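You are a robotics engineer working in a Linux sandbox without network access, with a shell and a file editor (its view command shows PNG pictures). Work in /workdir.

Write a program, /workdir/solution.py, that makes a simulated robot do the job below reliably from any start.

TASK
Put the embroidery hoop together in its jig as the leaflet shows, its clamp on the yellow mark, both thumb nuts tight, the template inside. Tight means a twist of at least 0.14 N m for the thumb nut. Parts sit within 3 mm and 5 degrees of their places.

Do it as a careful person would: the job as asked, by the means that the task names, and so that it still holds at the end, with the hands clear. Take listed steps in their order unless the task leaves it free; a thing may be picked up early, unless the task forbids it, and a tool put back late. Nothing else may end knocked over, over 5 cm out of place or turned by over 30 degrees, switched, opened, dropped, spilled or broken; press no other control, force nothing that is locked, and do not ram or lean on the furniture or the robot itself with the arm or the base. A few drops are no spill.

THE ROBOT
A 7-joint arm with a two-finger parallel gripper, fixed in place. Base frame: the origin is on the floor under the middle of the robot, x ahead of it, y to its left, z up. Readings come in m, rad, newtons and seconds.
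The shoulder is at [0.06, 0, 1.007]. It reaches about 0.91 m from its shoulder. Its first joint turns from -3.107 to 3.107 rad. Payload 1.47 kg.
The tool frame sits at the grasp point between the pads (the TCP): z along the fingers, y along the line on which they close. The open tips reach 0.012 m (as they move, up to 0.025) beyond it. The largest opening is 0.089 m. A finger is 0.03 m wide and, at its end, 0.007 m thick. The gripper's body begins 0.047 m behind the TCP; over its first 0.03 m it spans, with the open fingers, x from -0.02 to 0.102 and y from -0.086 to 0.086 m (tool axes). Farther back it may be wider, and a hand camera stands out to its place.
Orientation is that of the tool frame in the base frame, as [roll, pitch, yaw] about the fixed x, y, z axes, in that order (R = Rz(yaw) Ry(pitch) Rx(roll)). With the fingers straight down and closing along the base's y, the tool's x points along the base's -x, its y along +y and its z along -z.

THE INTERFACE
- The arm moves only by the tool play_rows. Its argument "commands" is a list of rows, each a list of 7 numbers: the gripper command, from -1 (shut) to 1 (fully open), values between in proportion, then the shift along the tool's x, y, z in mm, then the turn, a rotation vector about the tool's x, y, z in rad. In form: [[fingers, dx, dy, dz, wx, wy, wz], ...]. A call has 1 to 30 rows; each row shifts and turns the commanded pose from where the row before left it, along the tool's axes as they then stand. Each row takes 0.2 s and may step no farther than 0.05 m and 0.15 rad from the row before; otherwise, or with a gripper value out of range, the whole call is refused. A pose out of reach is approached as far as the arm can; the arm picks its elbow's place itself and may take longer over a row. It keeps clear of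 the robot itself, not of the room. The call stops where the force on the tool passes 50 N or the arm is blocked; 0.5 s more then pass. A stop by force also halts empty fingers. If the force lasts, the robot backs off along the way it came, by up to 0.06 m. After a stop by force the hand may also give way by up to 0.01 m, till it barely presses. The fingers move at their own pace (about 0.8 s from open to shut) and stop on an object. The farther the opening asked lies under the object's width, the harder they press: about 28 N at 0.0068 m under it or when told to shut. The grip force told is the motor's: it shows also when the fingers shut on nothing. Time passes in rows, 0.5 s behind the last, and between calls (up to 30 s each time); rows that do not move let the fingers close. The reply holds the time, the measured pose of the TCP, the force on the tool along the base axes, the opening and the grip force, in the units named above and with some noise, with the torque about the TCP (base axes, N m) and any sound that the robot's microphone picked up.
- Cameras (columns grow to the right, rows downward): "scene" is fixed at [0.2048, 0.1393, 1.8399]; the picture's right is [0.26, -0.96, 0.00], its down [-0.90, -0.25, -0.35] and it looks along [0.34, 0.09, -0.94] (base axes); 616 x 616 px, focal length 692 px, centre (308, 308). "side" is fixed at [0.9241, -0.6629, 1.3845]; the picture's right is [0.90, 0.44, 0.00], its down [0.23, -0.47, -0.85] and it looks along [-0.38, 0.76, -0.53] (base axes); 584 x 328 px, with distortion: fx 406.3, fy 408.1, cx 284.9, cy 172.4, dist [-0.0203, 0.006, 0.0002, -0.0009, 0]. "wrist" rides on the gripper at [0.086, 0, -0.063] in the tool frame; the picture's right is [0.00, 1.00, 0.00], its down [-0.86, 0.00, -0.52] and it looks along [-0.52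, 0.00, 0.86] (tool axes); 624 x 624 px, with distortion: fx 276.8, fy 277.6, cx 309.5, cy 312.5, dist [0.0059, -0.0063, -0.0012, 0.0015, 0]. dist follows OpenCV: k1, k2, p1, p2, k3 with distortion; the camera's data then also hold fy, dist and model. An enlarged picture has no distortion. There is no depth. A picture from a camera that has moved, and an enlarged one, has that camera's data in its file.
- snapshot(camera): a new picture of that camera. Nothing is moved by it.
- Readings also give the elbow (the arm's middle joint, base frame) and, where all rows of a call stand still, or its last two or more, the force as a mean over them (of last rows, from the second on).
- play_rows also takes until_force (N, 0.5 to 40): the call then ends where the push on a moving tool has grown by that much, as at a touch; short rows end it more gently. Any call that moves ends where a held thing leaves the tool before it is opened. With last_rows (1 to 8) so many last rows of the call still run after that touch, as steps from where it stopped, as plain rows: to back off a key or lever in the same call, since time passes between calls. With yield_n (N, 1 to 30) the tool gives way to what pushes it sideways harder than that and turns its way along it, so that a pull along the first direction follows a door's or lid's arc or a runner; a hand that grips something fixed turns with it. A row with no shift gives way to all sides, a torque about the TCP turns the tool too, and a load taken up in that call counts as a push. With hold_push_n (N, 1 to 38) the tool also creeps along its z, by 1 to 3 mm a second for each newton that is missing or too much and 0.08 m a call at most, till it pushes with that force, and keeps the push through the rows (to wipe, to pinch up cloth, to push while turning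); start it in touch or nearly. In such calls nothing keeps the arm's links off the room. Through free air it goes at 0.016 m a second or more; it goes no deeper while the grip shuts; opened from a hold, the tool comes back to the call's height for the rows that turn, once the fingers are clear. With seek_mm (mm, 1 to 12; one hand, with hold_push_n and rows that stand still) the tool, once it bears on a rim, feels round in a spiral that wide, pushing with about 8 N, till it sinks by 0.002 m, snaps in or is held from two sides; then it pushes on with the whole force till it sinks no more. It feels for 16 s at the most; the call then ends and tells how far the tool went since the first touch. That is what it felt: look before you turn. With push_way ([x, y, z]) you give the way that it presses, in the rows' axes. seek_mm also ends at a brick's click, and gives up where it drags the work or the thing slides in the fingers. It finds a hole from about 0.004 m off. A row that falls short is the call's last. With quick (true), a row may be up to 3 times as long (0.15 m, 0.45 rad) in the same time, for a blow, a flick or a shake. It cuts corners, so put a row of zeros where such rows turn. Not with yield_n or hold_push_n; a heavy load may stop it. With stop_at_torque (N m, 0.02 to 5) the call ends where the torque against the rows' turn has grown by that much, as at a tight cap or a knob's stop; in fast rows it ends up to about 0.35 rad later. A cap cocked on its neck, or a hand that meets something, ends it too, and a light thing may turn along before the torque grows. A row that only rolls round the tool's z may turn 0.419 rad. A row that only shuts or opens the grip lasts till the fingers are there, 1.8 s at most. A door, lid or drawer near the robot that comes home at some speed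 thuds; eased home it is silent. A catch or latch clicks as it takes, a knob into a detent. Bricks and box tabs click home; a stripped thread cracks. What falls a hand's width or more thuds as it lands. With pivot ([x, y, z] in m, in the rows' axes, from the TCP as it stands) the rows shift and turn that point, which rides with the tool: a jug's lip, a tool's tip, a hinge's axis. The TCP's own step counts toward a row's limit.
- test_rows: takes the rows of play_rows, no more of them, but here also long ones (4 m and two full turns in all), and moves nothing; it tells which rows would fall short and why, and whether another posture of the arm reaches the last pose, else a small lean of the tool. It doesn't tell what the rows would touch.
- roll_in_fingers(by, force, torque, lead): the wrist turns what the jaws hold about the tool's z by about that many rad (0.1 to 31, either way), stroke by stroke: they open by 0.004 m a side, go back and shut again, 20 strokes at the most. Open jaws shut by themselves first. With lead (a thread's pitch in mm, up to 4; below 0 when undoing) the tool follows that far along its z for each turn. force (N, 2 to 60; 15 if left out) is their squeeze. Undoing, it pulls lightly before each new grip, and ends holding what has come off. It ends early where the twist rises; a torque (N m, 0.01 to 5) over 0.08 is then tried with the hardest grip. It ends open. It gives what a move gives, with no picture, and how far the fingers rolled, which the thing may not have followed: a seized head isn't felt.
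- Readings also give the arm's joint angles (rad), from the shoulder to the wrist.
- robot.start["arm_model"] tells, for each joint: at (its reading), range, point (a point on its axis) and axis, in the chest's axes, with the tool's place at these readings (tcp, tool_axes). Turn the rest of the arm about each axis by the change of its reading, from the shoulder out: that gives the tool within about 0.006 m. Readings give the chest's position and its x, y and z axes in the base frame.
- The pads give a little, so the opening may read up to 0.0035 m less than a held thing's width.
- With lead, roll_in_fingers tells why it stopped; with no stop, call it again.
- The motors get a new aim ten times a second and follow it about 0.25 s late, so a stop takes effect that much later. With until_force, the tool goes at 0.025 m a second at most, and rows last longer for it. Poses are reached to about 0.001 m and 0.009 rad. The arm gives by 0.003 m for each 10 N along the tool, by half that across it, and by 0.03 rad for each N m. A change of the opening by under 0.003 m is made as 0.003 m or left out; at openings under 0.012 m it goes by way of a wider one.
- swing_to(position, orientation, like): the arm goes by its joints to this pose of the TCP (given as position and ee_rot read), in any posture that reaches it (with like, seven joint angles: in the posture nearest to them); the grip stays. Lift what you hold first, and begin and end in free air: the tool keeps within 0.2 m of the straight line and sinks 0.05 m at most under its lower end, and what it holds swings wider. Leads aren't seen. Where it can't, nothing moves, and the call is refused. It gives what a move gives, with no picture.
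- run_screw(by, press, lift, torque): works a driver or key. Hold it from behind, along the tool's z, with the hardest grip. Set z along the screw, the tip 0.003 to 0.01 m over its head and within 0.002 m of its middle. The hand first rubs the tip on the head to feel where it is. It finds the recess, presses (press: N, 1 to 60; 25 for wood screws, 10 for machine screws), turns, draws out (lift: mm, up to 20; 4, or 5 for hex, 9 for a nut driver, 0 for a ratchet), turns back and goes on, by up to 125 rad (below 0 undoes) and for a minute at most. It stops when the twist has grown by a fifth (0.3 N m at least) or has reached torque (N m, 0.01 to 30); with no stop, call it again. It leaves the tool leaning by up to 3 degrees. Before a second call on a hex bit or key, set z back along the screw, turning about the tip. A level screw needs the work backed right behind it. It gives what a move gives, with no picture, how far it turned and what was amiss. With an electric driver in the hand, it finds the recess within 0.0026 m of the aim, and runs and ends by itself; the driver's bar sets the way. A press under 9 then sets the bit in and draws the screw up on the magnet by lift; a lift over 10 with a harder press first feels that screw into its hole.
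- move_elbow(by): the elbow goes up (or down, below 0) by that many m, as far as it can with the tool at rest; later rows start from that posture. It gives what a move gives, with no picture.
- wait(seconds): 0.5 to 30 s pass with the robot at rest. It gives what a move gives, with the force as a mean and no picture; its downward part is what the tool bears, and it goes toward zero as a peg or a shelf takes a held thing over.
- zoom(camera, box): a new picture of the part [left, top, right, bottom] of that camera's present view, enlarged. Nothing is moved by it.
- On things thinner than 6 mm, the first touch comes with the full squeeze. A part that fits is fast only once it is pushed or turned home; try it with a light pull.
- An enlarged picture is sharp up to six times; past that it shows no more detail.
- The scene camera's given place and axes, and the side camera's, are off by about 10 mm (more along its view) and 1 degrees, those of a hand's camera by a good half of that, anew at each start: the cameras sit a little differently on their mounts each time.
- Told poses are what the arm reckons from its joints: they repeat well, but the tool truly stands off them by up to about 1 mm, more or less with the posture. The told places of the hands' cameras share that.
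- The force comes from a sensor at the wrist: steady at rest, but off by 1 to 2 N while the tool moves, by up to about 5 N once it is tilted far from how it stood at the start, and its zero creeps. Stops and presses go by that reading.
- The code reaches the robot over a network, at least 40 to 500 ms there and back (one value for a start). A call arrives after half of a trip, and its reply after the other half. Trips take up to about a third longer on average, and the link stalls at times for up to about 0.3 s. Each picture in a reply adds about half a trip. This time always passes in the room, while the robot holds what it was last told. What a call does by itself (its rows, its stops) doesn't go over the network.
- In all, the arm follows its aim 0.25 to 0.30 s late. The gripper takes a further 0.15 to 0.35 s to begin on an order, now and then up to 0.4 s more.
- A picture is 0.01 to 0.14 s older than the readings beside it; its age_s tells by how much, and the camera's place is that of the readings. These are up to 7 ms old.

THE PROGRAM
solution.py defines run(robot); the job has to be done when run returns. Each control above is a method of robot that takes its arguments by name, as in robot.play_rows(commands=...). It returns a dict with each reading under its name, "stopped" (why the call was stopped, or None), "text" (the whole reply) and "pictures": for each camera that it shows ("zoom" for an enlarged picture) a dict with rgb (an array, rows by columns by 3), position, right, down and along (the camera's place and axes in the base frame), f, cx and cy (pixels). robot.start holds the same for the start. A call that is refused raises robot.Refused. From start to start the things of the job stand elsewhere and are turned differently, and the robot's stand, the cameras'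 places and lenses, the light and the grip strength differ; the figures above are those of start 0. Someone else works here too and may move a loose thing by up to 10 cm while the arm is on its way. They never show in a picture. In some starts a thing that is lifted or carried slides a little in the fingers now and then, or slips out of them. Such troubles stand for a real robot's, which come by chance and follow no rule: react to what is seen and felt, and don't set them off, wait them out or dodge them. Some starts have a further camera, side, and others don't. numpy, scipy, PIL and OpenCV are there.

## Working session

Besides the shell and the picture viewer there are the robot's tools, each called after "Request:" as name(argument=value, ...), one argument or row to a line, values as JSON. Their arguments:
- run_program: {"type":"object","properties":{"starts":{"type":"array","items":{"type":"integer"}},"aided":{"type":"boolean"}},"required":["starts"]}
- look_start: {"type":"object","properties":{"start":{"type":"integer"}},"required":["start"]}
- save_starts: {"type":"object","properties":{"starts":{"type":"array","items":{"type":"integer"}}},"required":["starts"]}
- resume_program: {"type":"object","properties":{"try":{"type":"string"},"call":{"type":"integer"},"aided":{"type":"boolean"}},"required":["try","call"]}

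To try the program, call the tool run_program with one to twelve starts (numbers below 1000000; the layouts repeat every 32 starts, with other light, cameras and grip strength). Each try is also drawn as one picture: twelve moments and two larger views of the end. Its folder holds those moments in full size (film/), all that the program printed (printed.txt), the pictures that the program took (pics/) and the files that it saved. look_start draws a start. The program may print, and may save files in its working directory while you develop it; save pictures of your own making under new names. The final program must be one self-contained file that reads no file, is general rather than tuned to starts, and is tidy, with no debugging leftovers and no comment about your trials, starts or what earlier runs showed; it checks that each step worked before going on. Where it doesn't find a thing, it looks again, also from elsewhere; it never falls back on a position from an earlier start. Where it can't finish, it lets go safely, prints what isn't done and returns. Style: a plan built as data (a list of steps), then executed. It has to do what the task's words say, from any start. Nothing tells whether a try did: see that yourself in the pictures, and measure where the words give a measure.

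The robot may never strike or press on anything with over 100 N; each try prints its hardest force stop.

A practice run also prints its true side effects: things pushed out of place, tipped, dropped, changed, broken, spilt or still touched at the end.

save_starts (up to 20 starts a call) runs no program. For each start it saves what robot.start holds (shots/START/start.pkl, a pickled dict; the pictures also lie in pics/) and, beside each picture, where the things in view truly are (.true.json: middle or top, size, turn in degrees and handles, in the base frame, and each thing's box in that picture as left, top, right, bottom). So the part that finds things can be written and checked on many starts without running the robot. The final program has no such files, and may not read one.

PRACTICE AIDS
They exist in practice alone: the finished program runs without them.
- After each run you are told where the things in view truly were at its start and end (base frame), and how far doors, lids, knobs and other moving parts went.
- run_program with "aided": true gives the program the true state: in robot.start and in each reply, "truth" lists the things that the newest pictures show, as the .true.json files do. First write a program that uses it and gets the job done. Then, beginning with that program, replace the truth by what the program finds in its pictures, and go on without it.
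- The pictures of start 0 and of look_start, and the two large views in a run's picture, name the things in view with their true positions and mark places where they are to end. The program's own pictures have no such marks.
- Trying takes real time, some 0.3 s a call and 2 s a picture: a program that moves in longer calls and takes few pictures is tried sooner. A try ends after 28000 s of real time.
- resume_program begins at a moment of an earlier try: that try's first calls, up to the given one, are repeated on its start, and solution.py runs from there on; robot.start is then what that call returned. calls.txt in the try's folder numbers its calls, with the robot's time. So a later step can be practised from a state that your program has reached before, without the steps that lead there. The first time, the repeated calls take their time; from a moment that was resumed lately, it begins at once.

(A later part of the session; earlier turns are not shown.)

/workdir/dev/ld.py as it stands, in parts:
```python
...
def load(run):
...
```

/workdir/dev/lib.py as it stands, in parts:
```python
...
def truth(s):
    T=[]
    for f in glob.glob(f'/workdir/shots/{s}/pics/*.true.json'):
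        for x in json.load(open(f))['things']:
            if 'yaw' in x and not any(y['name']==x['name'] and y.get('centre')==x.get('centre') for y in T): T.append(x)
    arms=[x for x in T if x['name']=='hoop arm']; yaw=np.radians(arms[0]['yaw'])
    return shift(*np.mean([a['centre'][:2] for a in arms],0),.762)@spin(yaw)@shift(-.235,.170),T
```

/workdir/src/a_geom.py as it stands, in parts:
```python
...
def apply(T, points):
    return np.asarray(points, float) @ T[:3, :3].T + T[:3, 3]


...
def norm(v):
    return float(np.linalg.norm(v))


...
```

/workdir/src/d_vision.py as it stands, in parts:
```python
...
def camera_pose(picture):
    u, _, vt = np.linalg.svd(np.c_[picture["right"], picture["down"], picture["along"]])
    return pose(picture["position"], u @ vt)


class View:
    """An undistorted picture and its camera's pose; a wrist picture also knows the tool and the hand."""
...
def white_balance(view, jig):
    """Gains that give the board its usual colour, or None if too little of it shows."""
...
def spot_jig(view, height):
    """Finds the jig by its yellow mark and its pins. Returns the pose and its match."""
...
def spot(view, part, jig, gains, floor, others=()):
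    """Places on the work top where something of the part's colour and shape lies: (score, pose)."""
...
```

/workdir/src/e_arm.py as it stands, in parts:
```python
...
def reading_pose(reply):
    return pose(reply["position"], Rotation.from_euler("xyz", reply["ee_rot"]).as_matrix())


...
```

```bash
cd /workdir; cat src/d_vision.py; cat dev/lib.py dev/t1.py dev/ld.py dev/sheet.py
```

```text
# ---------------------------------------------------------------- seeing

def camera_pose(picture):
    u, _, vt = np.linalg.svd(np.c_[picture["right"], picture["down"], picture["along"]])
    return pose(picture["position"], u @ vt)


class View:
    """An undistorted picture and its camera's pose; a wrist picture also knows the tool and the hand."""

    def __init__(self, picture, camera, tool=None, opening=None):
        self.rgb, self.f = np.ascontiguousarray(picture["rgb"]), float(picture["f"])
        self.centre = np.array([picture["cx"], picture["cy"]], float) - 0.5
        if picture.get("dist") is not None:
            lens = np.array([[self.f, 0, self.centre[0]], [0, picture["fy"], self.centre[1]], [0, 0, 1]])
            ideal = np.array([[self.f, 0, self.centre[0]], [0, self.f, self.centre[1]], [0, 0, 1]])
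            self.rgb = cv2.undistort(self.rgb, lens, np.array(picture["dist"], float), None, ideal)
        self.size = np.array(self.rgb.shape[1::-1])
        self.smooth = cv2.GaussianBlur(self.rgb.astype(np.float32), (0, 0), 0.8)
        self.camera, self.tool, self.opening = camera, tool, opening
        self.hand = [] if tool is None else [(hand_solids(opening), tool)]
        self.tensors = {}

    @property
    def eye(self):
        return self.camera[:3, 3]

    def project(self, points):
        local = apply(inv(self.camera), points)
        depth = np.maximum(local[:, 2], 1e-4)
        return local[:, :2] / depth[:, None] * self.f + self.centre, depth

    def shows(self, points, others=(), hand=True):
        pixels, _ = self.project(points)
        seen = ((pixels > 5) & (pixels < self.size - 6)).all(1)
        seen[seen] = ~hidden(points[seen], self.eye, list(others) + (self.hand if hand else []))
        return seen

    def meets(self, point, height):
        """Where the line of sight through a point crosses a level."""
        way = point - self.eye
        return self.eye + way * (height - self.eye[2]) / way[2]

    def tensor(self, blur):
        """Products of the colour gradients, spread over so many pixels."""
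        blur = max(1, int(round(blur)))
        if blur not in self.tensors:
            gx, gy = (cv2.Sobel(self.smooth, cv2.CV_32F, *d, scale=1 / 8) for d in ((1, 0), (0, 1)))
            parts = np.dstack([(gx * gx).sum(2), (gx * gy).sum(2), (gy * gy).sum(2)])
            parts /= (parts[..., :1] + parts[..., 2:] + 40.0)
            self.tensors[blur] = cv2.GaussianBlur(parts, (0, 0), 0.5 * blur)
        return self.tensors[blur]


class Edges:
    """The edges of a body that a view should show, and how they move in it."""

    def __init__(self, view, solids, T, others=(), hand=True):
        drawn = [s for s in solids if s.drawn]
        eye = apply(inv(T), view.eye)
        points, tangents, outline, front = (np.concatenate(v) for v in zip(*(s.edges(eye) for s in drawn)))
        world = apply(T, points)
        front[front] = view.shows(world[front], [(solids, T), *others], hand)
        self.view, self.points = view, world[front]
        self.outline = outline[front] & ~hidden(self.points, 2 * self.points - view.eye, [(drawn, T)])
        self.pixels, depth = view.project(self.points)
        self.along = unit(view.project(apply(T, points[front] + 1e-4 * tangents[front]))[0] - self.pixels)
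        self.across = np.c_[-self.along[:, 1], self.along[:, 0]]
        self.pixel_size = depth / view.f
        self.gain = np.c_[self.across, -(self.across * (self.pixels - view.centre)).sum(1) / view.f]

    def measure(self, reach):
        """Offsets (m) to the edges found within reach, and how clear these are (0 to 1)."""
        if not len(self.points):
            return np.zeros(0), np.zeros(0)
        span = int(max(2, reach / np.median(self.pixel_size))) + 1
        steps = np.arange(-span - 1, span + 2)
        profile = 0
        for side in (-1, 0, 1):
            at = (self.pixels + side * self.along)[:, None] + steps[None, :, None] * self.across[:, None]
            at = at.astype(np.float32)
            profile = profile + cv2.remap(self.view.smooth, at[..., 0], at[..., 1], cv2.INTER_LINEAR,
                                          borderMode=cv2.BORDER_REPLICATE) / 3
        slope = np.linalg.norm(profile[:, 2:] - profile[:, :-2], axis=2) / 2
        peaks = (slope[:, 1:-1] >= slope[:, 2:]) & (slope[:, 1:-1] > slope[:, :-2]) & (slope[:, 1:-1] > 2.0)
        merit = peaks * np.minimum(slope[:, 1:-1], 12 + 0.1 * slope[:, 1:-1]) * np.exp(-1.1 * (steps[2:-2] / span) ** 2)
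        rows, best = np.arange(len(merit)), merit.argmax(1) + 1
        a, b, c = (slope[rows, best + k] for k in (-1, 0, 1))
        offset = steps[1:-1][best] + np.clip(0.5 * (a - c) / np.minimum(a - 2 * b + c, -1e-6), -0.5, 0.5)
        return offset * self.pixel_size, np.where(merit.max(1) > 0, np.clip(b / 9, 0, 1), 0)

    def weighted(self, reach):
        offset, clear = self.measure(reach)
        scale = np.maximum(reach / 3.5, 0.4 * self.pixel_size)
        return offset, clear * np.where(self.outline, 1.0, 0.6) / (1 + (offset / scale) ** 2) / (0.3 * MM) ** 2

    def by_body(self, pivot):
        gain = self.gain @ self.view.camera[:3, :3].T
        return np.c_[gain, np.cross(self.points - pivot, gain)]

    def by_camera(self):
        return -np.c_[self.gain, np.cross(apply(inv(self.view.camera), self.points), self.gain)]


def nudged(T, step, pivot):
    return shift(*(pivot + step[:3])) @ pose(turn=step[3:]) @ shift(*-pivot) @ T


def slide(view, solids, T, span, turn, others=(), pivot=(0, 0, 0), cells=6):
    """The best match of a body's edges on a grid of level shifts (within span) and turns about its z."""
    edges = Edges(view, solids, T, others)
    if len(edges.points) < 10:
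        return T
    pivot = apply(T, pivot)
    keep = np.flatnonzero(edges.outline)[::1 + edges.outline.sum() // 500]
    points, across = edges.points[keep], edges.across[keep]
    step = span / cells
    tensor = view.tensor(min(10, 0.9 * step / np.median(edges.pixel_size)))
    form = np.c_[across[:, 0] ** 2 - 0.3, 2 * across[:, 0] * across[:, 1], across[:, 1] ** 2 - 0.3]
    grid = np.arange(-cells, cells + 1) * step
    shifts = np.array([(x, y, 0.0) for x in grid for y in grid])
    lever = np.linalg.norm(points - pivot, axis=1).max()
    count = int(min(10, np.ceil(turn * lever / step)))
    best = (-np.inf, T)
    for angle in np.linspace(-turn, turn, 2 * count + 1):
        rotation = T[:3, 2] * angle
        turned = apply(nudged(np.eye(4), np.r_[0, 0, 0, rotation], pivot), points)
        pixels, _ = view.project((turned[None] + shifts[:, None]).reshape(-1, 3))
        u, v = np.clip(np.rint(pixels), 0, view.size - 1).astype(int).T
        score = (tensor[v, u].reshape(len(shifts), -1, 3) * form).sum((1, 2))
        k = score.argmax()
        if score[k] > best[0]:
            best = (score[k], nudged(T, np.r_[shifts[k], rotation], pivot))
    return best[1]


def fit(views, solids, T, sigma, reach=2 * MM, others=(), prior=None, pivot=(0, 0, 0)):
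    """Moves a body until its edges lie on those of the views. sigma says how far it may be
    from the prior pose: level shift, height, tilt, turn. Returns the pose and its match (0 to 1)."""
    prior = T if prior is None else prior
    stiffness = np.diag(1 / np.array(sigma, float)[[0, 0, 1, 2, 2, 3]] ** 2)
    while True:
        for _ in range(2):
            centre = apply(T, pivot)
            normal = stiffness.copy()
            right = stiffness @ np.r_[apply(prior, pivot) - centre, rotvec(prior @ inv(T))]
            for view in views:
                edges = Edges(view, solids, T, others)
                offset, weight = edges.weighted(reach)
                J = edges.by_body(centre)
                normal += J.T @ (J * weight[:, None])
                right += J.T @ (weight * offset)
            T = nudged(T, np.linalg.solve(normal, right), centre)
        if reach < 0.5 * MM:
            return T, match(views, solids, T, others)
        reach *= 0.6


def match(views, solids, T, others=()):
    """The share of a body's outline that the views show where it should be."""
    hits = []
    for view in views:
        edges = Edges(view, solids, T, others)
        offset, clear = edges.measure(0.6 * MM)
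        near = np.abs(offset) < np.maximum(0.3 * MM, 0.8 * edges.pixel_size)
        hits.append((near * np.minimum(clear * 2.5, 1))[edges.outline])
    hits = np.concatenate(hits)
    return float(hits.sum() / max(len(hits), 20))


def refine_mount(views, jig, mount):
    """Fits the wrist camera's mount and the jig's pose together, to the jig and to the open pads."""
    for reach in np.repeat([3.0, 2.0, 1.2, 0.8, 0.5], 2) * MM:
        normal = np.diag(np.r_[np.full(6, 1e2), np.full(3, 1e4), np.full(3, 1e3)])
        normal[3, 3] = normal[4, 4] = 1 / 0.0005 ** 2
        right = -normal[:, 3:5] @ rotvec(jig @ inv(level(jig)))[:2]
        for view in views:
            on_jig = Edges(view, JIG, jig)
            on_pads = Edges(view, pad_outlines(view.opening), view.tool, hand=False)
            for edges, by_jig, share in ((on_jig, on_jig.by_body(jig[:3, 3]), 1.0),
                                         (on_pads, np.zeros((len(on_pads.points), 6)), 2.0)):
                offset, weight = edges.weighted(reach)
                J = np.c_[by_jig, edges.by_camera()]
                normal += share * J.T @ (J * weight[:, None])
                right += share * J.T @ (weight * offset)
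        step = np.linalg.solve(normal, right)
        jig, mount = nudged(jig, step[:6], jig[:3, 3]), mount @ pose(step[6:9], step[9:])
        for view in views:
            view.camera = view.tool @ mount
    return jig, mount


def first_mount(views, sightings, mount):
    """The mount under which the jig's poses, as each view saw it, agree best."""
    relative = [inv(view.camera) @ T for view, T in zip(views, sightings)]

    def misfit(x):
        jig, camera = level(sightings[0]) @ pose(x[:3], (0, 0, x[3])), mount @ pose(x[4:7], x[7:])
        errors = [inv(jig) @ view.tool @ camera @ seen for view, seen in zip(views, relative)]
        return np.concatenate([np.r_[e[:3, 3] / MM, rotvec(e) / 0.006] for e in errors] + [x[4:7] / 0.01, x[7:] / 0.012])

    x = least_squares(misfit, np.zeros(10), x_scale=0.01, loss="soft_l1").x
    return level(sightings[0]) @ pose(x[:3], (0, 0, x[3])), mount @ pose(x[4:7], x[7:])


CELL = 2.5 * MM
BOARD_COLOUR = np.array([150.0, 128.0, 90.0])


def from_above(view, frame, xs, ys, height, others=()):
    """The picture laid onto a level of a frame, the points of that grid and which of them it shows."""
    grid = np.stack(np.meshgrid(np.arange(*xs, CELL), np.arange(*ys, CELL), [height]), -1)[:, :, 0]
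    points = apply(frame, grid.reshape(-1, 3))
    pixels = np.clip(view.project(points)[0], -9, 9999).reshape(*grid.shape[:2], 2).astype(np.float32)
    image = cv2.remap(view.smooth, pixels[..., 0], pixels[..., 1], cv2.INTER_LINEAR)
    return image, grid, view.shows(points, others).reshape(grid.shape[:2])


def colour_map(image, name):
    r, g, b = np.moveaxis(image, -1, 0)
    warmth = ((r + g) / 2 - b) / ((r + g) / 2 + b + 10)
    if name == "green":
        value = ((g - r) / (g + r + 10) - 0.06) / 0.12
    elif name == "brass":
        value = np.minimum((warmth - 0.32) / 0.14, (g / (r + 1) - 0.45) / 0.1)
    else:
        value = np.minimum(np.minimum((0.135 - warmth) / 0.07, (b - 50) / 25), (0.16 - np.abs(g - r) / (g + r + 10)) / 0.08)
    return np.clip(value, 0, 1).astype(np.float32)


def white_balance(view, jig):
    """Gains that give the board its usual colour, or None if too little of it shows."""
    image, _, seen = from_above(view, jig, (-0.35, 0.35), (-0.26, 0.12), BOARD_Z, [(JIG, jig)])
    if seen.sum() < 3000:
        return None
    gains = BOARD_COLOUR / np.median(image[seen], axis=0)
    return (gains * np.clip(gains[1], 0.6, 1.7) / gains[1]).astype(np.float32)


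def spot_jig(view, height):
    """Finds the jig by its yellow mark and its pins. Returns the pose and its match."""
    frame = shift(z=height)
    image, grid, seen = from_above(view, frame, (-0.1, 1.1), (-0.9, 0.9), 0.0)
    yellow = (colour_map(image, "brass") > 0.5) & (image[..., 1] > 0.7 * image[..., 0]) & seen
    labels, count = ndimage.label(ndimage.binary_opening(ndimage.binary_closing(yellow, iterations=1), iterations=2))
    best = (None, 0.0)
    for label in range(1, count + 1):
        patch = grid[labels == label][:, :2].astype(np.float32)
        (x, y), (a, b), angle = cv2.minAreaRect(patch)
        if not (0.05 < max(a, b) < 0.085 and 0.018 < min(a, b) < 0.055):
            continue
        mark = np.array([0, -0.083, 0])
        for flip, lift in itertools.product((0, np.pi), (0.0, 0.01, -0.01)):
            T = (shift(*view.meets(np.array([x, y, height]), height + lift))
                 @ spin(np.radians(angle) + (b > a) * np.pi / 2 + flip) @ shift(*-mark))
            T = slide(view, JIG, T, 0.009, 0.1, pivot=mark)
            found = fit([view], JIG, T, (0.01, 0.01, 0.015, 0.05), reach=4 * MM)
            best = max(best, found, key=lambda f: f[1])
    return best


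def stencil(part, angle):
    """A mask that is positive on a part's top, negative around it, and sums to zero."""
    n = int(part.radius / CELL) + 6
    line = np.arange(-n, n + 1) * CELL
    grid = np.stack(np.meshgrid(line, line, [part.face - MM]), -1).reshape(-1, 3)
    gap = gaps(grid, [([s for s in part.solids if s.drawn or part in (ARM, TEMPLATE)], spin(angle))])
    inside = np.clip(0.5 - gap / CELL, 0, 1)
    around = (gap > 3 * MM) & (gap < 12 * MM)
    return (inside / inside.sum() - around / around.sum()).reshape(2 * n + 1, -1).astype(np.float32)


STENCILS = {}


def spot(view, part, jig, gains, floor, others=()):
    """Places on the work top where something of the part's colour and shape lies: (score, pose)."""
    image, grid, seen = from_above(view, jig, (-0.46, 0.52), (-0.35, 0.25), floor + part.face, others)
    colour = np.where(seen, colour_map(image * gains, part.colour) - 0.5, 0).astype(np.float32)
    angles = np.arange(0, part.period, np.pi / 36) if part.period else np.zeros(1)
    if part not in STENCILS:
        STENCILS[part] = [stencil(part, a) for a in angles]
    scores = np.array([cv2.filter2D(colour, -1, k, borderType=cv2.BORDER_CONSTANT) for k in STENCILS[part]])
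    found = []
    while len(found) < 4:
        k, row, column = np.unravel_index(scores.argmax(), scores.shape)
        if scores[k, row, column] < 0.3:
            break
        T = shift(*grid[row, column, :2], floor) @ spin(angles[k])
        found.append((float(scores[k, row, column]), jig @ T))
        for j, a in enumerate(angles):
            middles = grid[..., :2] + apply(spin(a), part.middle)[:2]
            scores[j][np.linalg.norm(middles - apply(T, part.middle)[:2], axis=2) < max(0.018, 0.45 * part.radius)] = 0
    return found
import sys,glob,json,pickle,time; sys.path.insert(0,'/workdir/dev')
from sheet import sheet
for f in sorted(glob.glob('/workdir/src/*.py')): exec(compile(open(f).read(),f,'exec'))
np.set_printoptions(suppress=True,linewidth=200,precision=4)
def overlay(v,bodies,others=(),hand=True):
    im=np.ascontiguousarray(v.rgb[...,::-1])
    for sol,T in bodies:
        e=Edges(v,sol,T,[b for b in list(bodies)+list(others) if b[0] is not sol or b[1] is not T],hand)
        for p,s in zip(e.pixels,e.outline): cv2.circle(im,tuple((p*16).astype(int).tolist()),14,(0,0,255) if s else (255,255,0),-1,cv2.LINE_AA,4)
    return im
def truth(s):
    T=[]
    for f in glob.glob(f'/workdir/shots/{s}/pics/*.true.json'):
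        for x in json.load(open(f))['things']:
            if 'yaw' in x and not any(y['name']==x['name'] and y.get('centre')==x.get('centre') for y in T): T.append(x)
    arms=[x for x in T if x['name']=='hoop arm']; yaw=np.radians(arms[0]['yaw'])
    return shift(*np.mean([a['centre'][:2] for a in arms],0),.762)@spin(yaw)@shift(-.235,.170),T
exec(open('/workdir/dev/lib.py').read())
for s in range(16):
    d=pickle.load(open(f'/workdir/shots/{s}/start.pkl','rb')); J,_=truth(s); o=[]
    for cam,p in d['pictures'].items():
        t=time.time()
        v=View(p,camera_pose(p),*((reading_pose(d),d['width']) if cam=='wrist' else ()))
        T,q=spot_jig(v,.762)
        o.append(f"{cam} q{q:.2f} "+(str(((inv(J)@T)[:3,3]/MM).round(0))+' %.1f'%np.degrees(heading(inv(J)@T)) if T is not None else '-')+' %.1fs'%(time.time()-t))
    print(s,' | '.join(o))
from ld import load
L=load('004_start7'); d=pickle.load(open('/workdir/shots/7/start.pkl','rb'))
class R: start=d
a=Arm(R); vs=[];ss=[]
for i in (1,2,4,6,7):
    a.reply=L[i]['last']; v=a.wrist_view(L[i]['pic']); T,q=spot_jig(v,.762); print(i,q,None if T is None else T[:3,3])
    if q>.5: vs.append(v); ss.append(T)
J,m=first_mount(vs,ss,a.mount); print(J[:3,3],np.degrees(heading(J)),m[:3,3]/MM,np.degrees(rotvec(inv(a.mount)@m)))
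for v in vs: v.camera=v.tool@m
J,m=refine_mount(vs,J,m); print(J[:3,3],np.degrees(heading(J)),m[:3,3]/MM,np.degrees(rotvec(inv(a.mount)@m)),[round(match([v],JIG,J),2) for v in vs])
k=a.kinematics; t=time.time(); print(k.solve(reading_pose(L[4]['last'])),L[4]['last']['joint angles'],time.time()-t)
print(k.forward(np.array(L[38]['last']['joint angles']))[0][:3,3],L[38]['last']['position'])
a.mount=m; ims=[]
for l in [load('005_start7')[i] for i in (0,4,6)]:
    a.reply=l['last']; v=a.wrist_view(l['pic'])
    uu,vv=np.meshgrid(np.arange(624),np.arange(624)); P=apply(v.camera,np.c_[(uu.ravel()-v.centre[0])/v.f,(vv.ravel()-v.centre[1])/v.f,np.ones(uu.size)]*.3)
    h=hidden(P,v.eye,v.hand).reshape(624,624); im=v.rgb[...,::-1].copy(); im[h]=im[h]*.7+[0,0,70]; ims.append(im)
sheet(ims,3,'/workdir/dev/s1.png',size=(450,450))
import pickle,numpy as np,cv2
def load(run):
    L=pickle.load(open(f'/workdir/runs/{run}/log.pkl','rb'))
    out=[];last=None
    for name,k,r in L:
        if 'position' in r: last=r
        for cam,p in r.get('pictures',{}).items():
            out.append(dict(tag=r.get('tag'),pic=p,cam=k.get('camera'),reply=r,last=last,name=name))
    return out
import sys,pickle,numpy as np,cv2
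def sheet(ims,cols,out,size=None):
    if size: ims=[cv2.resize(i,size,interpolation=cv2.INTER_AREA) for i in ims]
    h=max(i.shape[0] for i in ims); w=max(i.shape[1] for i in ims)
    rows=(len(ims)+cols-1)//cols
    S=np.zeros((rows*h,cols*w,3),np.uint8)
    for k,i in enumerate(ims):
        S[k//cols*h:k//cols*h+i.shape[0],k%cols*w:k%cols*w+i.shape[1]]=i
    cv2.imwrite(out,S)
if __name__=="__main__":
    sheet([cv2.imread(p) for p in sys.argv[3:]],int(sys.argv[2]),sys.argv[1])
```

View /workdir/start0/pics/000_scene.png

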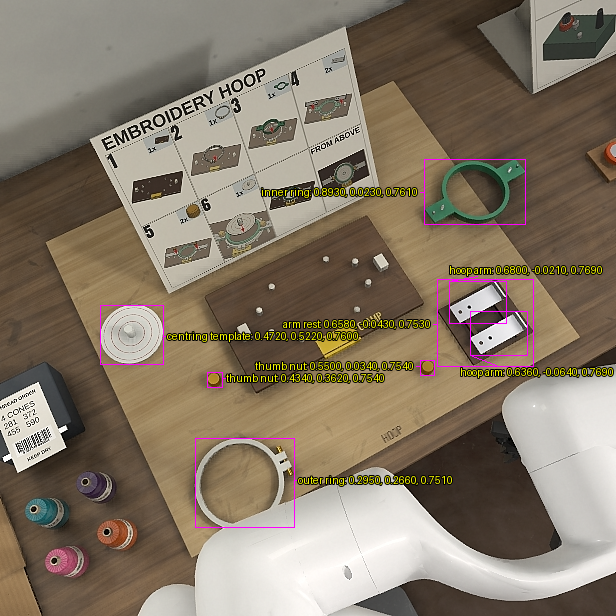

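```bash
cd /workdir; cat > dev/t2.py <<'EOF'
exec(open('/workdir/dev/lib.py').read())
NAMES={OUTER:'outer ring',INNER:'inner ring',ARM:'hoop arm',NUT:'thumb nut',TEMPLATE:'centring template'}
for s in range(16):
    d=pickle.load(open(f'/workdir/shots/{s}/start.pkl','rb')); J0,TH=truth(s)
    for cam,p in d['pictures'].items():
        v=View(p,camera_pose(p),*((reading_pose(d),d['width']) if cam=='wrist' else ()))
        J,q=spot_jig(v,.762)
        if q<.5: continue
        g=white_balance(v,J)
        if g is None: print(s,cam,'no wb'); continue
        o=[];t=time.time()
        for part,n in NAMES.items():
            tr=[apply(inv(J0),x['centre']) for x in TH if x['name']==n]
            f=spot(v,part,J,g,-MM if part is ARM else BOARD_Z,[(LEAFLET,J)])
            o.append(n[:5]+' '+' '.join('%.2f/%d'%(sc,min([norm((apply(inv(J)@T,part.middle)-c)[:2]) for c in tr] or [.999])/MM) for sc,T in f))
        print(s,cam[:3],g.round(2),' | '.join(o),'%.1fs'%(time.time()-t))
EOF
python dev/t2.py; cat shots/0/pics/000_scene.true.json | head -60
```

```text
0 sce [0.97 0.97 0.94] outer 0.75/1 | inner 0.83/5 | hoop  0.94/3 0.94/1 0.55/35 0.52/32 | thumb 0.94/0 0.92/2 0.53/141 0.50/172 | centr 0.99/2 0.42/669 0.42/480 0.41/599 2.4s
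0 wri [0.93 0.86 0.79] outer 0.52/2 | inner 0.62/5 | hoop  0.95/1 0.91/1 0.51/35 0.48/35 | thumb 0.93/5 0.73/8 0.52/123 0.52/160 | centr 0.41/600 0.36/620 0.34/579 2.4s
0 sid [0.89 0.91 0.89] outer 0.63/4 | inner 0.72/5 | hoop  0.92/4 0.89/4 0.62/374 0.50/572 | thumb 0.88/8 0.77/12 0.47/125 0.42/174 | centr 0.90/3 0.51/572 0.42/20 0.39/26 2.4s
1 wri [0.72 0.7  0.68] outer 0.93/0 | inner 0.73/7 | hoop  0.89/1 0.89/0 0.56/36 0.55/35 | thumb 0.70/7 0.52/215 0.51/191 0.48/226 | centr 0.77/1 0.44/22 0.43/22 0.36/615 2.6s
1 sid [0.8  0.79 0.75] outer 0.52/0 | inner 0.77/7 | hoop  0.93/4 0.89/4 0.49/614 0.48/581 | thumb 0.76/8 0.45/214 0.42/197 0.42/166 | centr 0.92/1 0.53/596 0.42/25 0.40/22 2.3s
2 sce [1.1  1.13 1.11] outer 0.87/1 | inner 0.85/2 | hoop  0.87/4 0.58/4 0.53/246 0.50/596 | thumb 0.94/1 0.91/0 0.59/181 0.48/163 | centr 0.99/1 0.39/419 0.39/23 0.39/638 2.2s
2 wri [0.73 0.74 0.7 ] outer 0.93/2 | inner 0.69/6 | hoop  0.92/1 0.90/1 0.54/34 0.53/35 | thumb 0.89/4 0.86/0 0.51/143 0.51/180 | centr 0.71/1 0.43/24 0.39/610 0.37/24 2.4s
2 sid [0.88 0.9  0.88] outer 0.80/2 | inner 0.60/13 | hoop  0.89/1 0.86/3 0.51/39 0.50/37 | thumb 0.88/6 0.79/4 0.49/143 0.44/184 | centr 0.96/4 0.43/618 0.42/157 0.39/20 2.1s
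3 sce [1.07 1.13 1.14] outer 0.84/6 | inner 0.74/7 | hoop  0.97/1 0.96/2 0.56/334 0.50/34 | thumb 0.92/1 0.92/2 0.55/168 0.55/145 | centr 0.99/2 0.43/574 0.40/25 0.39/21 2.1s
3 wri [1.08 1.09 1.07] outer  | inner 0.52/6 | hoop  0.94/2 0.94/2 0.52/38 0.51/37 | thumb 0.96/3 0.92/1 0.52/153 0.51/131 | centr 0.98/2 0.40/25 0.37/592 0.37/25 2.2s
3 sid [1.03 1.03 1.  ] outer 0.62/5 | inner 0.83/4 0.31/102 | hoop  0.97/3 0.95/4 0.60/662 0.60/543 | thumb 0.89/5 0.88/5 0.48/370 0.46/134 | centr 0.49/553 0.46/5 0.43/154 0.43/27 2.2s
4 sce [0.89 0.85 0.76] outer  | inner 0.92/2 0.30/153 | hoop  0.99/1 0.99/1 0.51/455 0.50/580 | thumb 0.52/166 0.52/5 0.50/121 0.39/155 | centr 0.97/2 0.44/605 0.43/309 0.40/21 2.0s
4 wri [0.82 0.78 0.69] outer 0.86/3 | inner 0.72/5 0.30/99 | hoop  0.89/1 0.79/3 0.51/35 0.50/582 | thumb 0.96/3 0.93/2 0.51/168 0.50/132 | centr 0.98/3 0.41/606 0.39/20 0.38/25 2.5s
4 sid [0.86 0.83 0.76] outer 0.55/2 | inner 0.87/5 | hoop  0.94/4 0.92/4 0.49/599 0.49/566 | thumb 0.79/5 0.76/8 0.47/157 0.44/164 | centr 0.90/1 0.51/587 0.42/23 0.39/23 2.1s
5 sce [1.02 0.98 0.95] outer 0.41/3 | inner 0.93/2 | hoop  0.99/0 0.98/1 0.58/470 0.54/502 | thumb 0.93/2 0.89/1 0.51/135 0.50/117 | centr 0.89/1 0.48/23 0.44/25 0.44/115 2.1s
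5 wri [1.08 1.05 1.02] outer 0.92/2 | inner 0.51/5 | hoop  0.62/2 0.51/495 0.50/466 0.50/524 | thumb 0.96/2 0.85/4 0.53/131 0.49/113 | centr 0.99/1 0.40/23 0.38/24 0.37/22 2.3s
5 sid [0.98 0.95 0.9 ] outer 0.56/1 | inner 0.76/8 | hoop  0.93/2 0.92/2 0.60/684 0.48/511 | thumb 0.66/3 0.57/4 0.46/121 0.41/119 | centr 0.95/1 0.55/494 0.39/21 0.38/25 2.0s
6 sce [0.9  0.83 0.76] outer 0.92/2 | inner 0.93/2 | hoop  0.98/1 0.97/1 0.51/35 0.50/37 | thumb 0.89/2 0.83/1 0.51/80 0.51/39 | centr 0.97/1 0.43/511 0.39/176 0.39/152 2.1s
6 wri [0.96 0.96 0.93] outer 0.94/3 | inner 0.32/12 | hoop  0.50/482 0.50/470 0.50/523 0.50/511 | thumb 0.96/3 0.94/3 0.52/85 0.50/33 | centr 0.99/1 0.40/22 0.38/24 0.38/22 2.3s
6 sid [1.04 1.   0.88] outer 0.67/4 | inner 0.74/7 | hoop  0.94/4 0.94/4 0.49/460 0.49/449 | thumb 0.84/9 0.73/8 0.51/70 0.46/78 | centr 0.92/1 0.50/489 0.39/25 0.38/22 2.1s
7 sce [0.98 0.98 0.91] outer 0.83/3 | inner 0.90/1 | hoop  0.98/4 0.97/4 0.54/274 0.50/39 | thumb 0.92/0 0.89/1 0.54/117 0.53/76 | centr 0.98/2 0.47/344 0.42/567 0.39/24 2.1s
7 wri [1.06 1.06 0.97] outer  | inner 0.78/3 | hoop  0.92/1 0.90/0 0.57/35 0.56/35 | thumb 0.89/1 0.52/79 0.51/113 0.44/73 | centr 0.70/0 0.47/23 0.38/558 0.37/590 2.2s
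7 sid [1.09 1.14 1.11] outer 0.85/2 | inner 0.73/9 | hoop  0.88/1 0.86/1 0.57/37 0.55/36 | thumb 0.90/4 0.88/4 0.50/74 0.48/114 | centr 0.99/2 0.39/24 0.38/21 0.38/590 2.2s
8 sce [0.92 0.95 0.91] outer 0.89/3 | inner 0.89/4 | hoop  0.94/1 0.59/5 0.55/35 0.53/196 | thumb 0.90/1 0.84/2 0.51/188 0.49/141 | centr 0.99/2 0.49/447 0.40/21 0.38/21 2.2s
8 wri [0.8  0.78 0.72] outer 0.58/3 | inner 0.67/5 | hoop  0.90/1 0.88/1 0.57/37 0.54/37 | thumb 0.96/4 0.93/2 0.52/190 0.51/136 | centr 0.69/0 0.46/23 0.35/533 0.34/568 2.5s
8 sid [1.   1.02 1.02] outer 0.89/2 | inner 0.64/9 | hoop  0.91/0 0.89/1 0.59/37 0.57/36 | thumb 0.90/5 0.88/6 0.49/137 0.48/192 | centr 0.98/2 0.45/182 0.40/21 0.39/21 2.2s
9 sce [1.04 1.04 1.03] outer 0.91/1 | inner 0.92/2 | hoop  0.97/2 0.97/2 0.50/37 0.50/34 | thumb 0.93/1 0.92/3 0.55/213 0.50/230 | centr 0.80/2 0.43/614 0.38/22 0.36/596 2.1s
9 wri [1.08 1.12 1.14] outer 0.90/4 | inner 0.31/11 | hoop  0.90/2 0.65/34 0.50/593 0.50/629 | thumb 0.81/7 0.49/212 0.48/229 0.47/212 | centr 0.98/3 0.40/27 0.39/22 0.38/26 2.6s
9 sid [1.08 1.07 1.06] outer 0.73/2 | inner 0.79/5 | hoop  0.96/2 0.95/2 0.49/553 0.48/611 | thumb 0.84/2 0.82/2 0.47/194 0.45/216 | centr 0.95/3 0.51/600 0.41/23 0.39/25 2.1s
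10 sce [0.99 1.01 0.99] outer 0.93/1 | inner 0.95/3 | hoop  0.98/1 0.97/2 0.50/544 0.50/580 | thumb 0.88/0 0.51/195 0.51/175 0.43/179 | centr 0.99/0 0.43/581 0.39/22 0.38/23 2.2s
10 wri [0.72 0.76 0.74] outer  | inner  | hoop  0.91/2 0.62/4 0.49/38 0.45/34 | thumb 0.73/9 0.56/170 0.51/198 0.51/165 | centr 0.35/583 0.34/596 2.0s
10 sid [0.94 0.95 0.96] outer 0.90/3 | inner 0.70/10 | hoop  0.89/1 0.87/0 0.63/37 0.60/36 | thumb 0.92/6 0.87/4 0.51/195 0.48/172 | centr 0.96/0 0.38/22 0.38/593 0.37/23 2.1s
11 sce [1.07 1.01 0.95] outer 0.85/1 | inner 0.95/3 | hoop  0.99/1 0.99/1 0.50/503 0.50/490 | thumb 0.93/2 0.91/2 0.51/83 0.51/116 | centr 0.99/2 0.44/493 0.41/178 0.39/22 2.2s
11 wri [1.   0.96 0.92] outer 0.95/1 | inner 0.36/6 | hoop  0.76/2 0.50/483 0.50/454 0.50/493 | thumb 0.93/3 0.92/4 0.52/82 0.51/114 | centr 0.99/0 0.39/23 0.38/23 0.38/24 2.4s
11 sid [0.97 0.92 0.86] outer 0.60/1 | inner 0.73/6 | hoop  0.90/4 0.88/4 0.49/437 0.49/438 | thumb 0.85/10 0.78/12 0.48/65 0.42/87 | centr 0.91/2 0.53/468 0.39/21 0.39/25 2.2s
12 sce [0.88 0.89 0.89] outer 0.90/2 | inner 0.90/5 | hoop  1.00/4 0.99/1 0.52/224 0.50/584 | thumb 0.90/3 0.53/62 0.51/98 0.45/4 | centr 0.99/4 0.55/481 0.43/584 0.40/21 2.2s
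12 wri [0.76 0.78 0.78] outer 0.59/2 | inner  | hoop  0.93/2 0.92/2 0.52/37 0.52/569 | thumb 0.96/3 0.74/6 0.53/87 0.52/101 | centr 0.63/2 0.43/25 0.37/27 0.37/611 2.3s
12 sid [0.9  0.91 0.95] outer 0.92/2 | inner 0.72/8 | hoop  0.89/2 0.87/1 0.64/239 0.60/34 | thumb 0.92/4 0.89/5 0.50/105 0.49/57 | centr 0.99/0 0.44/817 0.40/24 0.39/588 2.0s
13 sce [1.1  1.09 1.07] outer 0.94/3 | inner 0.95/1 | hoop  0.99/1 0.99/1 0.50/35 0.50/609 | thumb 0.74/2 0.55/2 0.50/146 0.49/109 | centr 0.98/1 0.44/608 0.40/22 0.39/22 2.1s
13 wri [0.85 0.81 0.81] outer 0.94/2 | inner 0.35/7 | hoop  0.60/624 0.52/587 0.48/737 0.46/724 | thumb 0.93/4 0.89/4 0.51/149 0.49/104 | centr 0.69/4 0.45/26 0.41/29 2.7s
13 sid [0.95 0.96 0.95] outer 0.54/5 | inner 0.81/6 | hoop  0.91/4 0.91/4 0.61/633 0.56/462 | thumb 0.85/7 0.83/10 0.43/133 0.42/115 | centr 0.90/4 0.52/586 0.43/19 0.40/27 2.3s
14 sce [1.07 1.07 1.02] outer 0.90/1 | inner 0.95/1 0.30/150 | hoop  0.70/2 0.51/4 0.50/558 0.50/600 | thumb 0.76/4 0.57/54 0.54/2 0.50/51 | centr 0.98/1 0.44/460 0.44/444 0.41/23 2.4s
14 wri [0.86 0.86 0.81] outer  | inner 0.78/4 0.31/102 | hoop  0.95/1 0.93/1 0.54/35 0.53/35 | thumb 0.95/2 0.53/8 0.52/56 0.52/49 | centr 0.38/635 0.37/613 0.37/589 2.3s
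14 sid [1.01 1.   0.96] outer 0.89/3 | inner 0.61/9 | hoop  0.90/2 0.89/1 0.60/34 0.56/37 | thumb 0.90/6 0.87/5 0.49/57 0.48/47 | centr 0.97/3 0.40/618 0.40/20 0.38/21 2.2s
15 sce [0.94 0.9  0.84] outer 0.93/2 | inner 0.91/4 | hoop  0.99/1 0.99/1 0.50/529 0.50/500 | thumb 0.92/2 0.92/1 0.52/175 0.51/189 | centr 0.98/3 0.43/548 0.40/21 0.39/25 2.3s
15 sid [0.99 0.91 0.86] outer 0.71/1 | inner 0.81/7 | hoop  0.95/3 0.93/3 0.49/511 0.49/503 | thumb 0.81/5 0.46/158 0.44/178 0.43/176 | centr 0.93/2 0.53/534 0.41/21 0.37/24 2.3s
{"time_s": 0.0, "things": [{"name": "outer ring", "centre": [0.295, 0.266, 0.751], "size": [0.137, 0.152, 0.011], "yaw": 42.0, "tilt": 0, "foot_top_z": [0.746, 0.757], "box": [195, 438, 294, 527]}, {"name": "inner ring", "centre": [0.893, 0.023, 0.761], "size": [0.2, 0.12, 0.03], "yaw": 137.0, "tilt": 0, "foot_top_z": [0.746, 0.775], "box": [424, 159, 525, 224]}, {"name": "hoop arm", "centre": [0.636, -0.064, 0.769], "size": [0.088, 0.032, 0.016], "yaw": -45.0, "tilt": 0, "foot_top_z": [0.761, 0.777], "box": [470, 311, 527, 355]}, {"name": "hoop arm", "centre": [0.68, -0.021, 0.769], "size": [0.088, 0.032, 0.016], "yaw": -45.0, "tilt": 0, "foot_top_z": [0.761, 0.777], "box": [449, 281, 506, 323]}, {"name": "centring template", "centre": [0.472, 0.522, 0.76], "size": [0.104, 0.104, 0.028], "yaw": 153.0, "tilt": 0, "foot_top_z": [0.746, 0.774], "box": [100, 305, 163, 364]}, {"name": "thumb nut", "centre": [0.55, 0.034, 0.754], "size": [0.022, 0.021, 0.016], "yaw": 116.0, "tilt": 0, "foot_top_z": [0.746, 0.762], "box": [420, 360, 434, 375]}, {"name": "thumb nut", "centre": [0.434, 0.362, 0.754], "size": [0.022, 0.021, 0.016], "yaw": 17.0, "tilt": 0, "foot_top_z": [0.746, 0.762], "box": [207, 372, 222, 387]}, {"name": "arm rest", "centre": [0.658, -0.043,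 0.753], "size": [0.12, 0.11, 0.015], "yaw": -45.0, "tilt": 0, "foot_top_z": [0.746, 0.761], "box": [437, 279, 533, 366]}]}
```

```bash
cd /workdir; df -h . | tail -1; cat dev/e3.py; grep -v '^$' runs/005_start7/printed.txt | cut -c1-420 | head -30; python - <<'EOF'
import pickle
d=pickle.load(open('/workdir/shots/0/start.pkl','rb'))
print(d.keys()); print(d['arm_model']['range'])
EOF
```

```text
/dev/vda        252G  1.6G   80G   2% /
def run(robot):
    b=B(robot)
    try: go(b,robot)
    finally: b.save()
def go(b,robot):
    yaw=np.radians(-45); J=np.array([0.5055,0.3500,0]); RJ=Rz(yaw)
    def at(x,y,z): return J+RJ@np.array([x,y,z])
    front=yaw-np.pi/2
    R=down(front+1.57); p=at(0.05,-0.2,0.86)
    r=b.swing(p,R,like=[0.3,0.0,0,1.6,0,1.3,1.3])
    C=[p.copy(),R.copy()]
    def show(tag):
        print(tag,'t',b.last['time'],'err mm',((b.p-C[0])*1000).round(1),'mrad',(Rot.from_matrix(b.R@C[1].T).as_rotvec()*1000).round(0))
    def rel(rows,**k):
        for x in rows:
            C[0]=C[0]+C[1]@np.array(x[:3])/1000; C[1]=C[1]@Rot.from_rotvec(x[3:]).as_matrix()
        return b.call('play_rows',commands=[[b.g]+list(x) for x in rows],**k)
    show('swing')
    for i in range(3): b.call('wait',seconds=0.5); show('wait')
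    Z=[0]*6
    for i in range(3): rel([Z]); show('zero')
    for i in range(3):
        rel([[20,0,0,0,0,0]]*2); show('+x'); b.call('wait',seconds=0.5); show('  wait')
        rel([[-20,0,0,0,0,0]]*2); show('-x'); b.call('wait',seconds=0.5); show('  wait')
    for i in range(8): rel([[0.25,0,0,0,0,0]]); show('+x .25')
    for i in range(8): rel([[-0.25,0,0,0,0,0]]); show('-x .25')
    for i in range(6): rel([[0,0.25,0,0,0,0]]); show('+y .25')
    for i in range(6): rel([[0,-0.25,0,0,0,0]]); show('-y .25')
    for i in range(6): rel([[0,0,3,0,0,0]]); show('+z 3')
    for i in range(3): rel([[0,0,-3,0,0,0]]); show('-z 3')
    for i in range(4): rel([[0,0,0,0,0,0.003]]); show('+wz')
    for i in range(4): rel([[0,0,0,0.003,0,0]]); show('+wx')
    for g in (1,0.2,-0.5,-0.85):
        r=b.grip(g); b.call('wait',seconds=0.5)
        r=b.call('snapshot',camera='wrist'); b.log[-1][2]['tag']='full'
        h={1:150,.2:110,-.5:70,-.85:60}[g]
        r=b.call('zoom',camera='wrist',box=[312-h,400-h,312+h,400+h]); b.log[-1][2]['tag']='fing'
    b.call('snapshot',camera='side'); b.call('snapshot',camera='scene')
    b.move(at(0.0,-0.2,0.9),down(front+1.57)); b.grip(1); b.call('snapshot',camera='wrist')
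    b.move(at(0.235,-0.168,0.85),down(front+0.3)); b.call('wait',seconds=0.5); b.call('zoom',camera='wrist',box=[156,120,468,432])
swing t 5.2 err mm [ 0.3 -0.  -0.1] mrad [ 3.  0. -1.]
wait t 6.6 err mm [ 0.3 -0.  -0.1] mrad [ 1.  2. -1.]
wait t 8.0 err mm [ 0.3 -0.  -0.1] mrad [ 1.  2. -1.]
wait t 9.4 err mm [ 0.3 -0.  -0.1] mrad [ 1.  2. -1.]
zero t 10.6 err mm [ 0.3 -0.  -0.1] mrad [ 1.  2. -1.]
zero t 11.7 err mm [ 0.3 -0.1 -0.1] mrad [ 1.  2. -1.]
zero t 12.9 err mm [ 0.3 -0.  -0.1] mrad [ 1.  2. -1.]
+x t 15.0 err mm [-0.2  0.9  0. ] mrad [1. 2. 1.]
  wait t 16.6 err mm [-0.1  0.8  0.1] mrad [ 1.  2. -1.]
-x t 18.7 err mm [ 0.9 -0.  -0.3] mrad [ 1.  2. -1.]
  wait t 20.1 err mm [ 0.8  0.1 -0.3] mrad [ 1.  2. -1.]
+x t 22.2 err mm [ 0.2  0.6 -0.2] mrad [1. 2. 1.]
  wait t 23.6 err mm [ 0.3  0.5 -0.2] mrad [ 1.  2. -1.]
-x t 25.7 err mm [ 1.  -0.3 -0.2] mrad [ 1.  2. -1.]
  wait t 27.1 err mm [ 1.  -0.3 -0.2] mrad [ 1.  2. -1.]
+x t 28.4 err mm [ 0.7 -0.   0.1] mrad [ 2.  2. -1.]
  wait t 29.8 err mm [ 0.6 -0.4  0.1] mrad [ 1.  2. -1.]
-x t 31.1 err mm [ 0.8 -0.2  0.1] mrad [ 1. -1.  1.]
  wait t 32.6 err mm [ 0.8 -0.2  0.1] mrad [ 1.  2. -1.]
+x .25 t 33.7 err mm [ 0.6 -0.   0.1] mrad [ 1.  2. -1.]
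+x .25 t 34.9 err mm [0.4 0.1 0.2] mrad [ 1.  2. -1.]
+x .25 t 36.0 err mm [0.2 0.3 0.2] mrad [ 1.  2. -1.]
+x .25 t 37.2 err mm [0.1 0.5 0.2] mrad [ 1.  2. -1.]
+x .25 t 38.4 err mm [-0.1  0.7  0.2] mrad [ 1.  2. -1.]
+x .25 t 39.6 err mm [-0.1 -0.3  0.1] mrad [ 1.  2. -1.]
+x .25 t 40.8 err mm [-0.3  0.   0.1] mrad [ 1.  2. -1.]
+x .25 t 41.9 err mm [ 0.4  0.4 -0.2] mrad [ 1.  2. -1.]
-x .25 t 43.1 err mm [ 0.5  0.2 -0.2] mrad [ 1.  2. -1.]
-x .25 t 44.2 err mm [ 0.7  0.  -0.2] mrad [ 1.  2. -1.]
-x .25 t 45.4 err mm [-0.  -0.2  0.1] mrad [ 1.  2. -1.]
dict_keys(['stopped', 'text', 'time', 'position', 'ee_rot', 'contact_force', 'moment', 'width', 'grasp_force', 'joint angles', 'elbow', 'chest position', 'chest axes', 'pictures', 'arm_model'])
[[-3.05433, 3.05433], [-2.02458, 2.05949], [-3.05433, 3.05433], [-0.05236, 3.15905], [-3.05433, 3.05433], [-1.65806, 3.10669], [-3.05433, 3.05433]]
```

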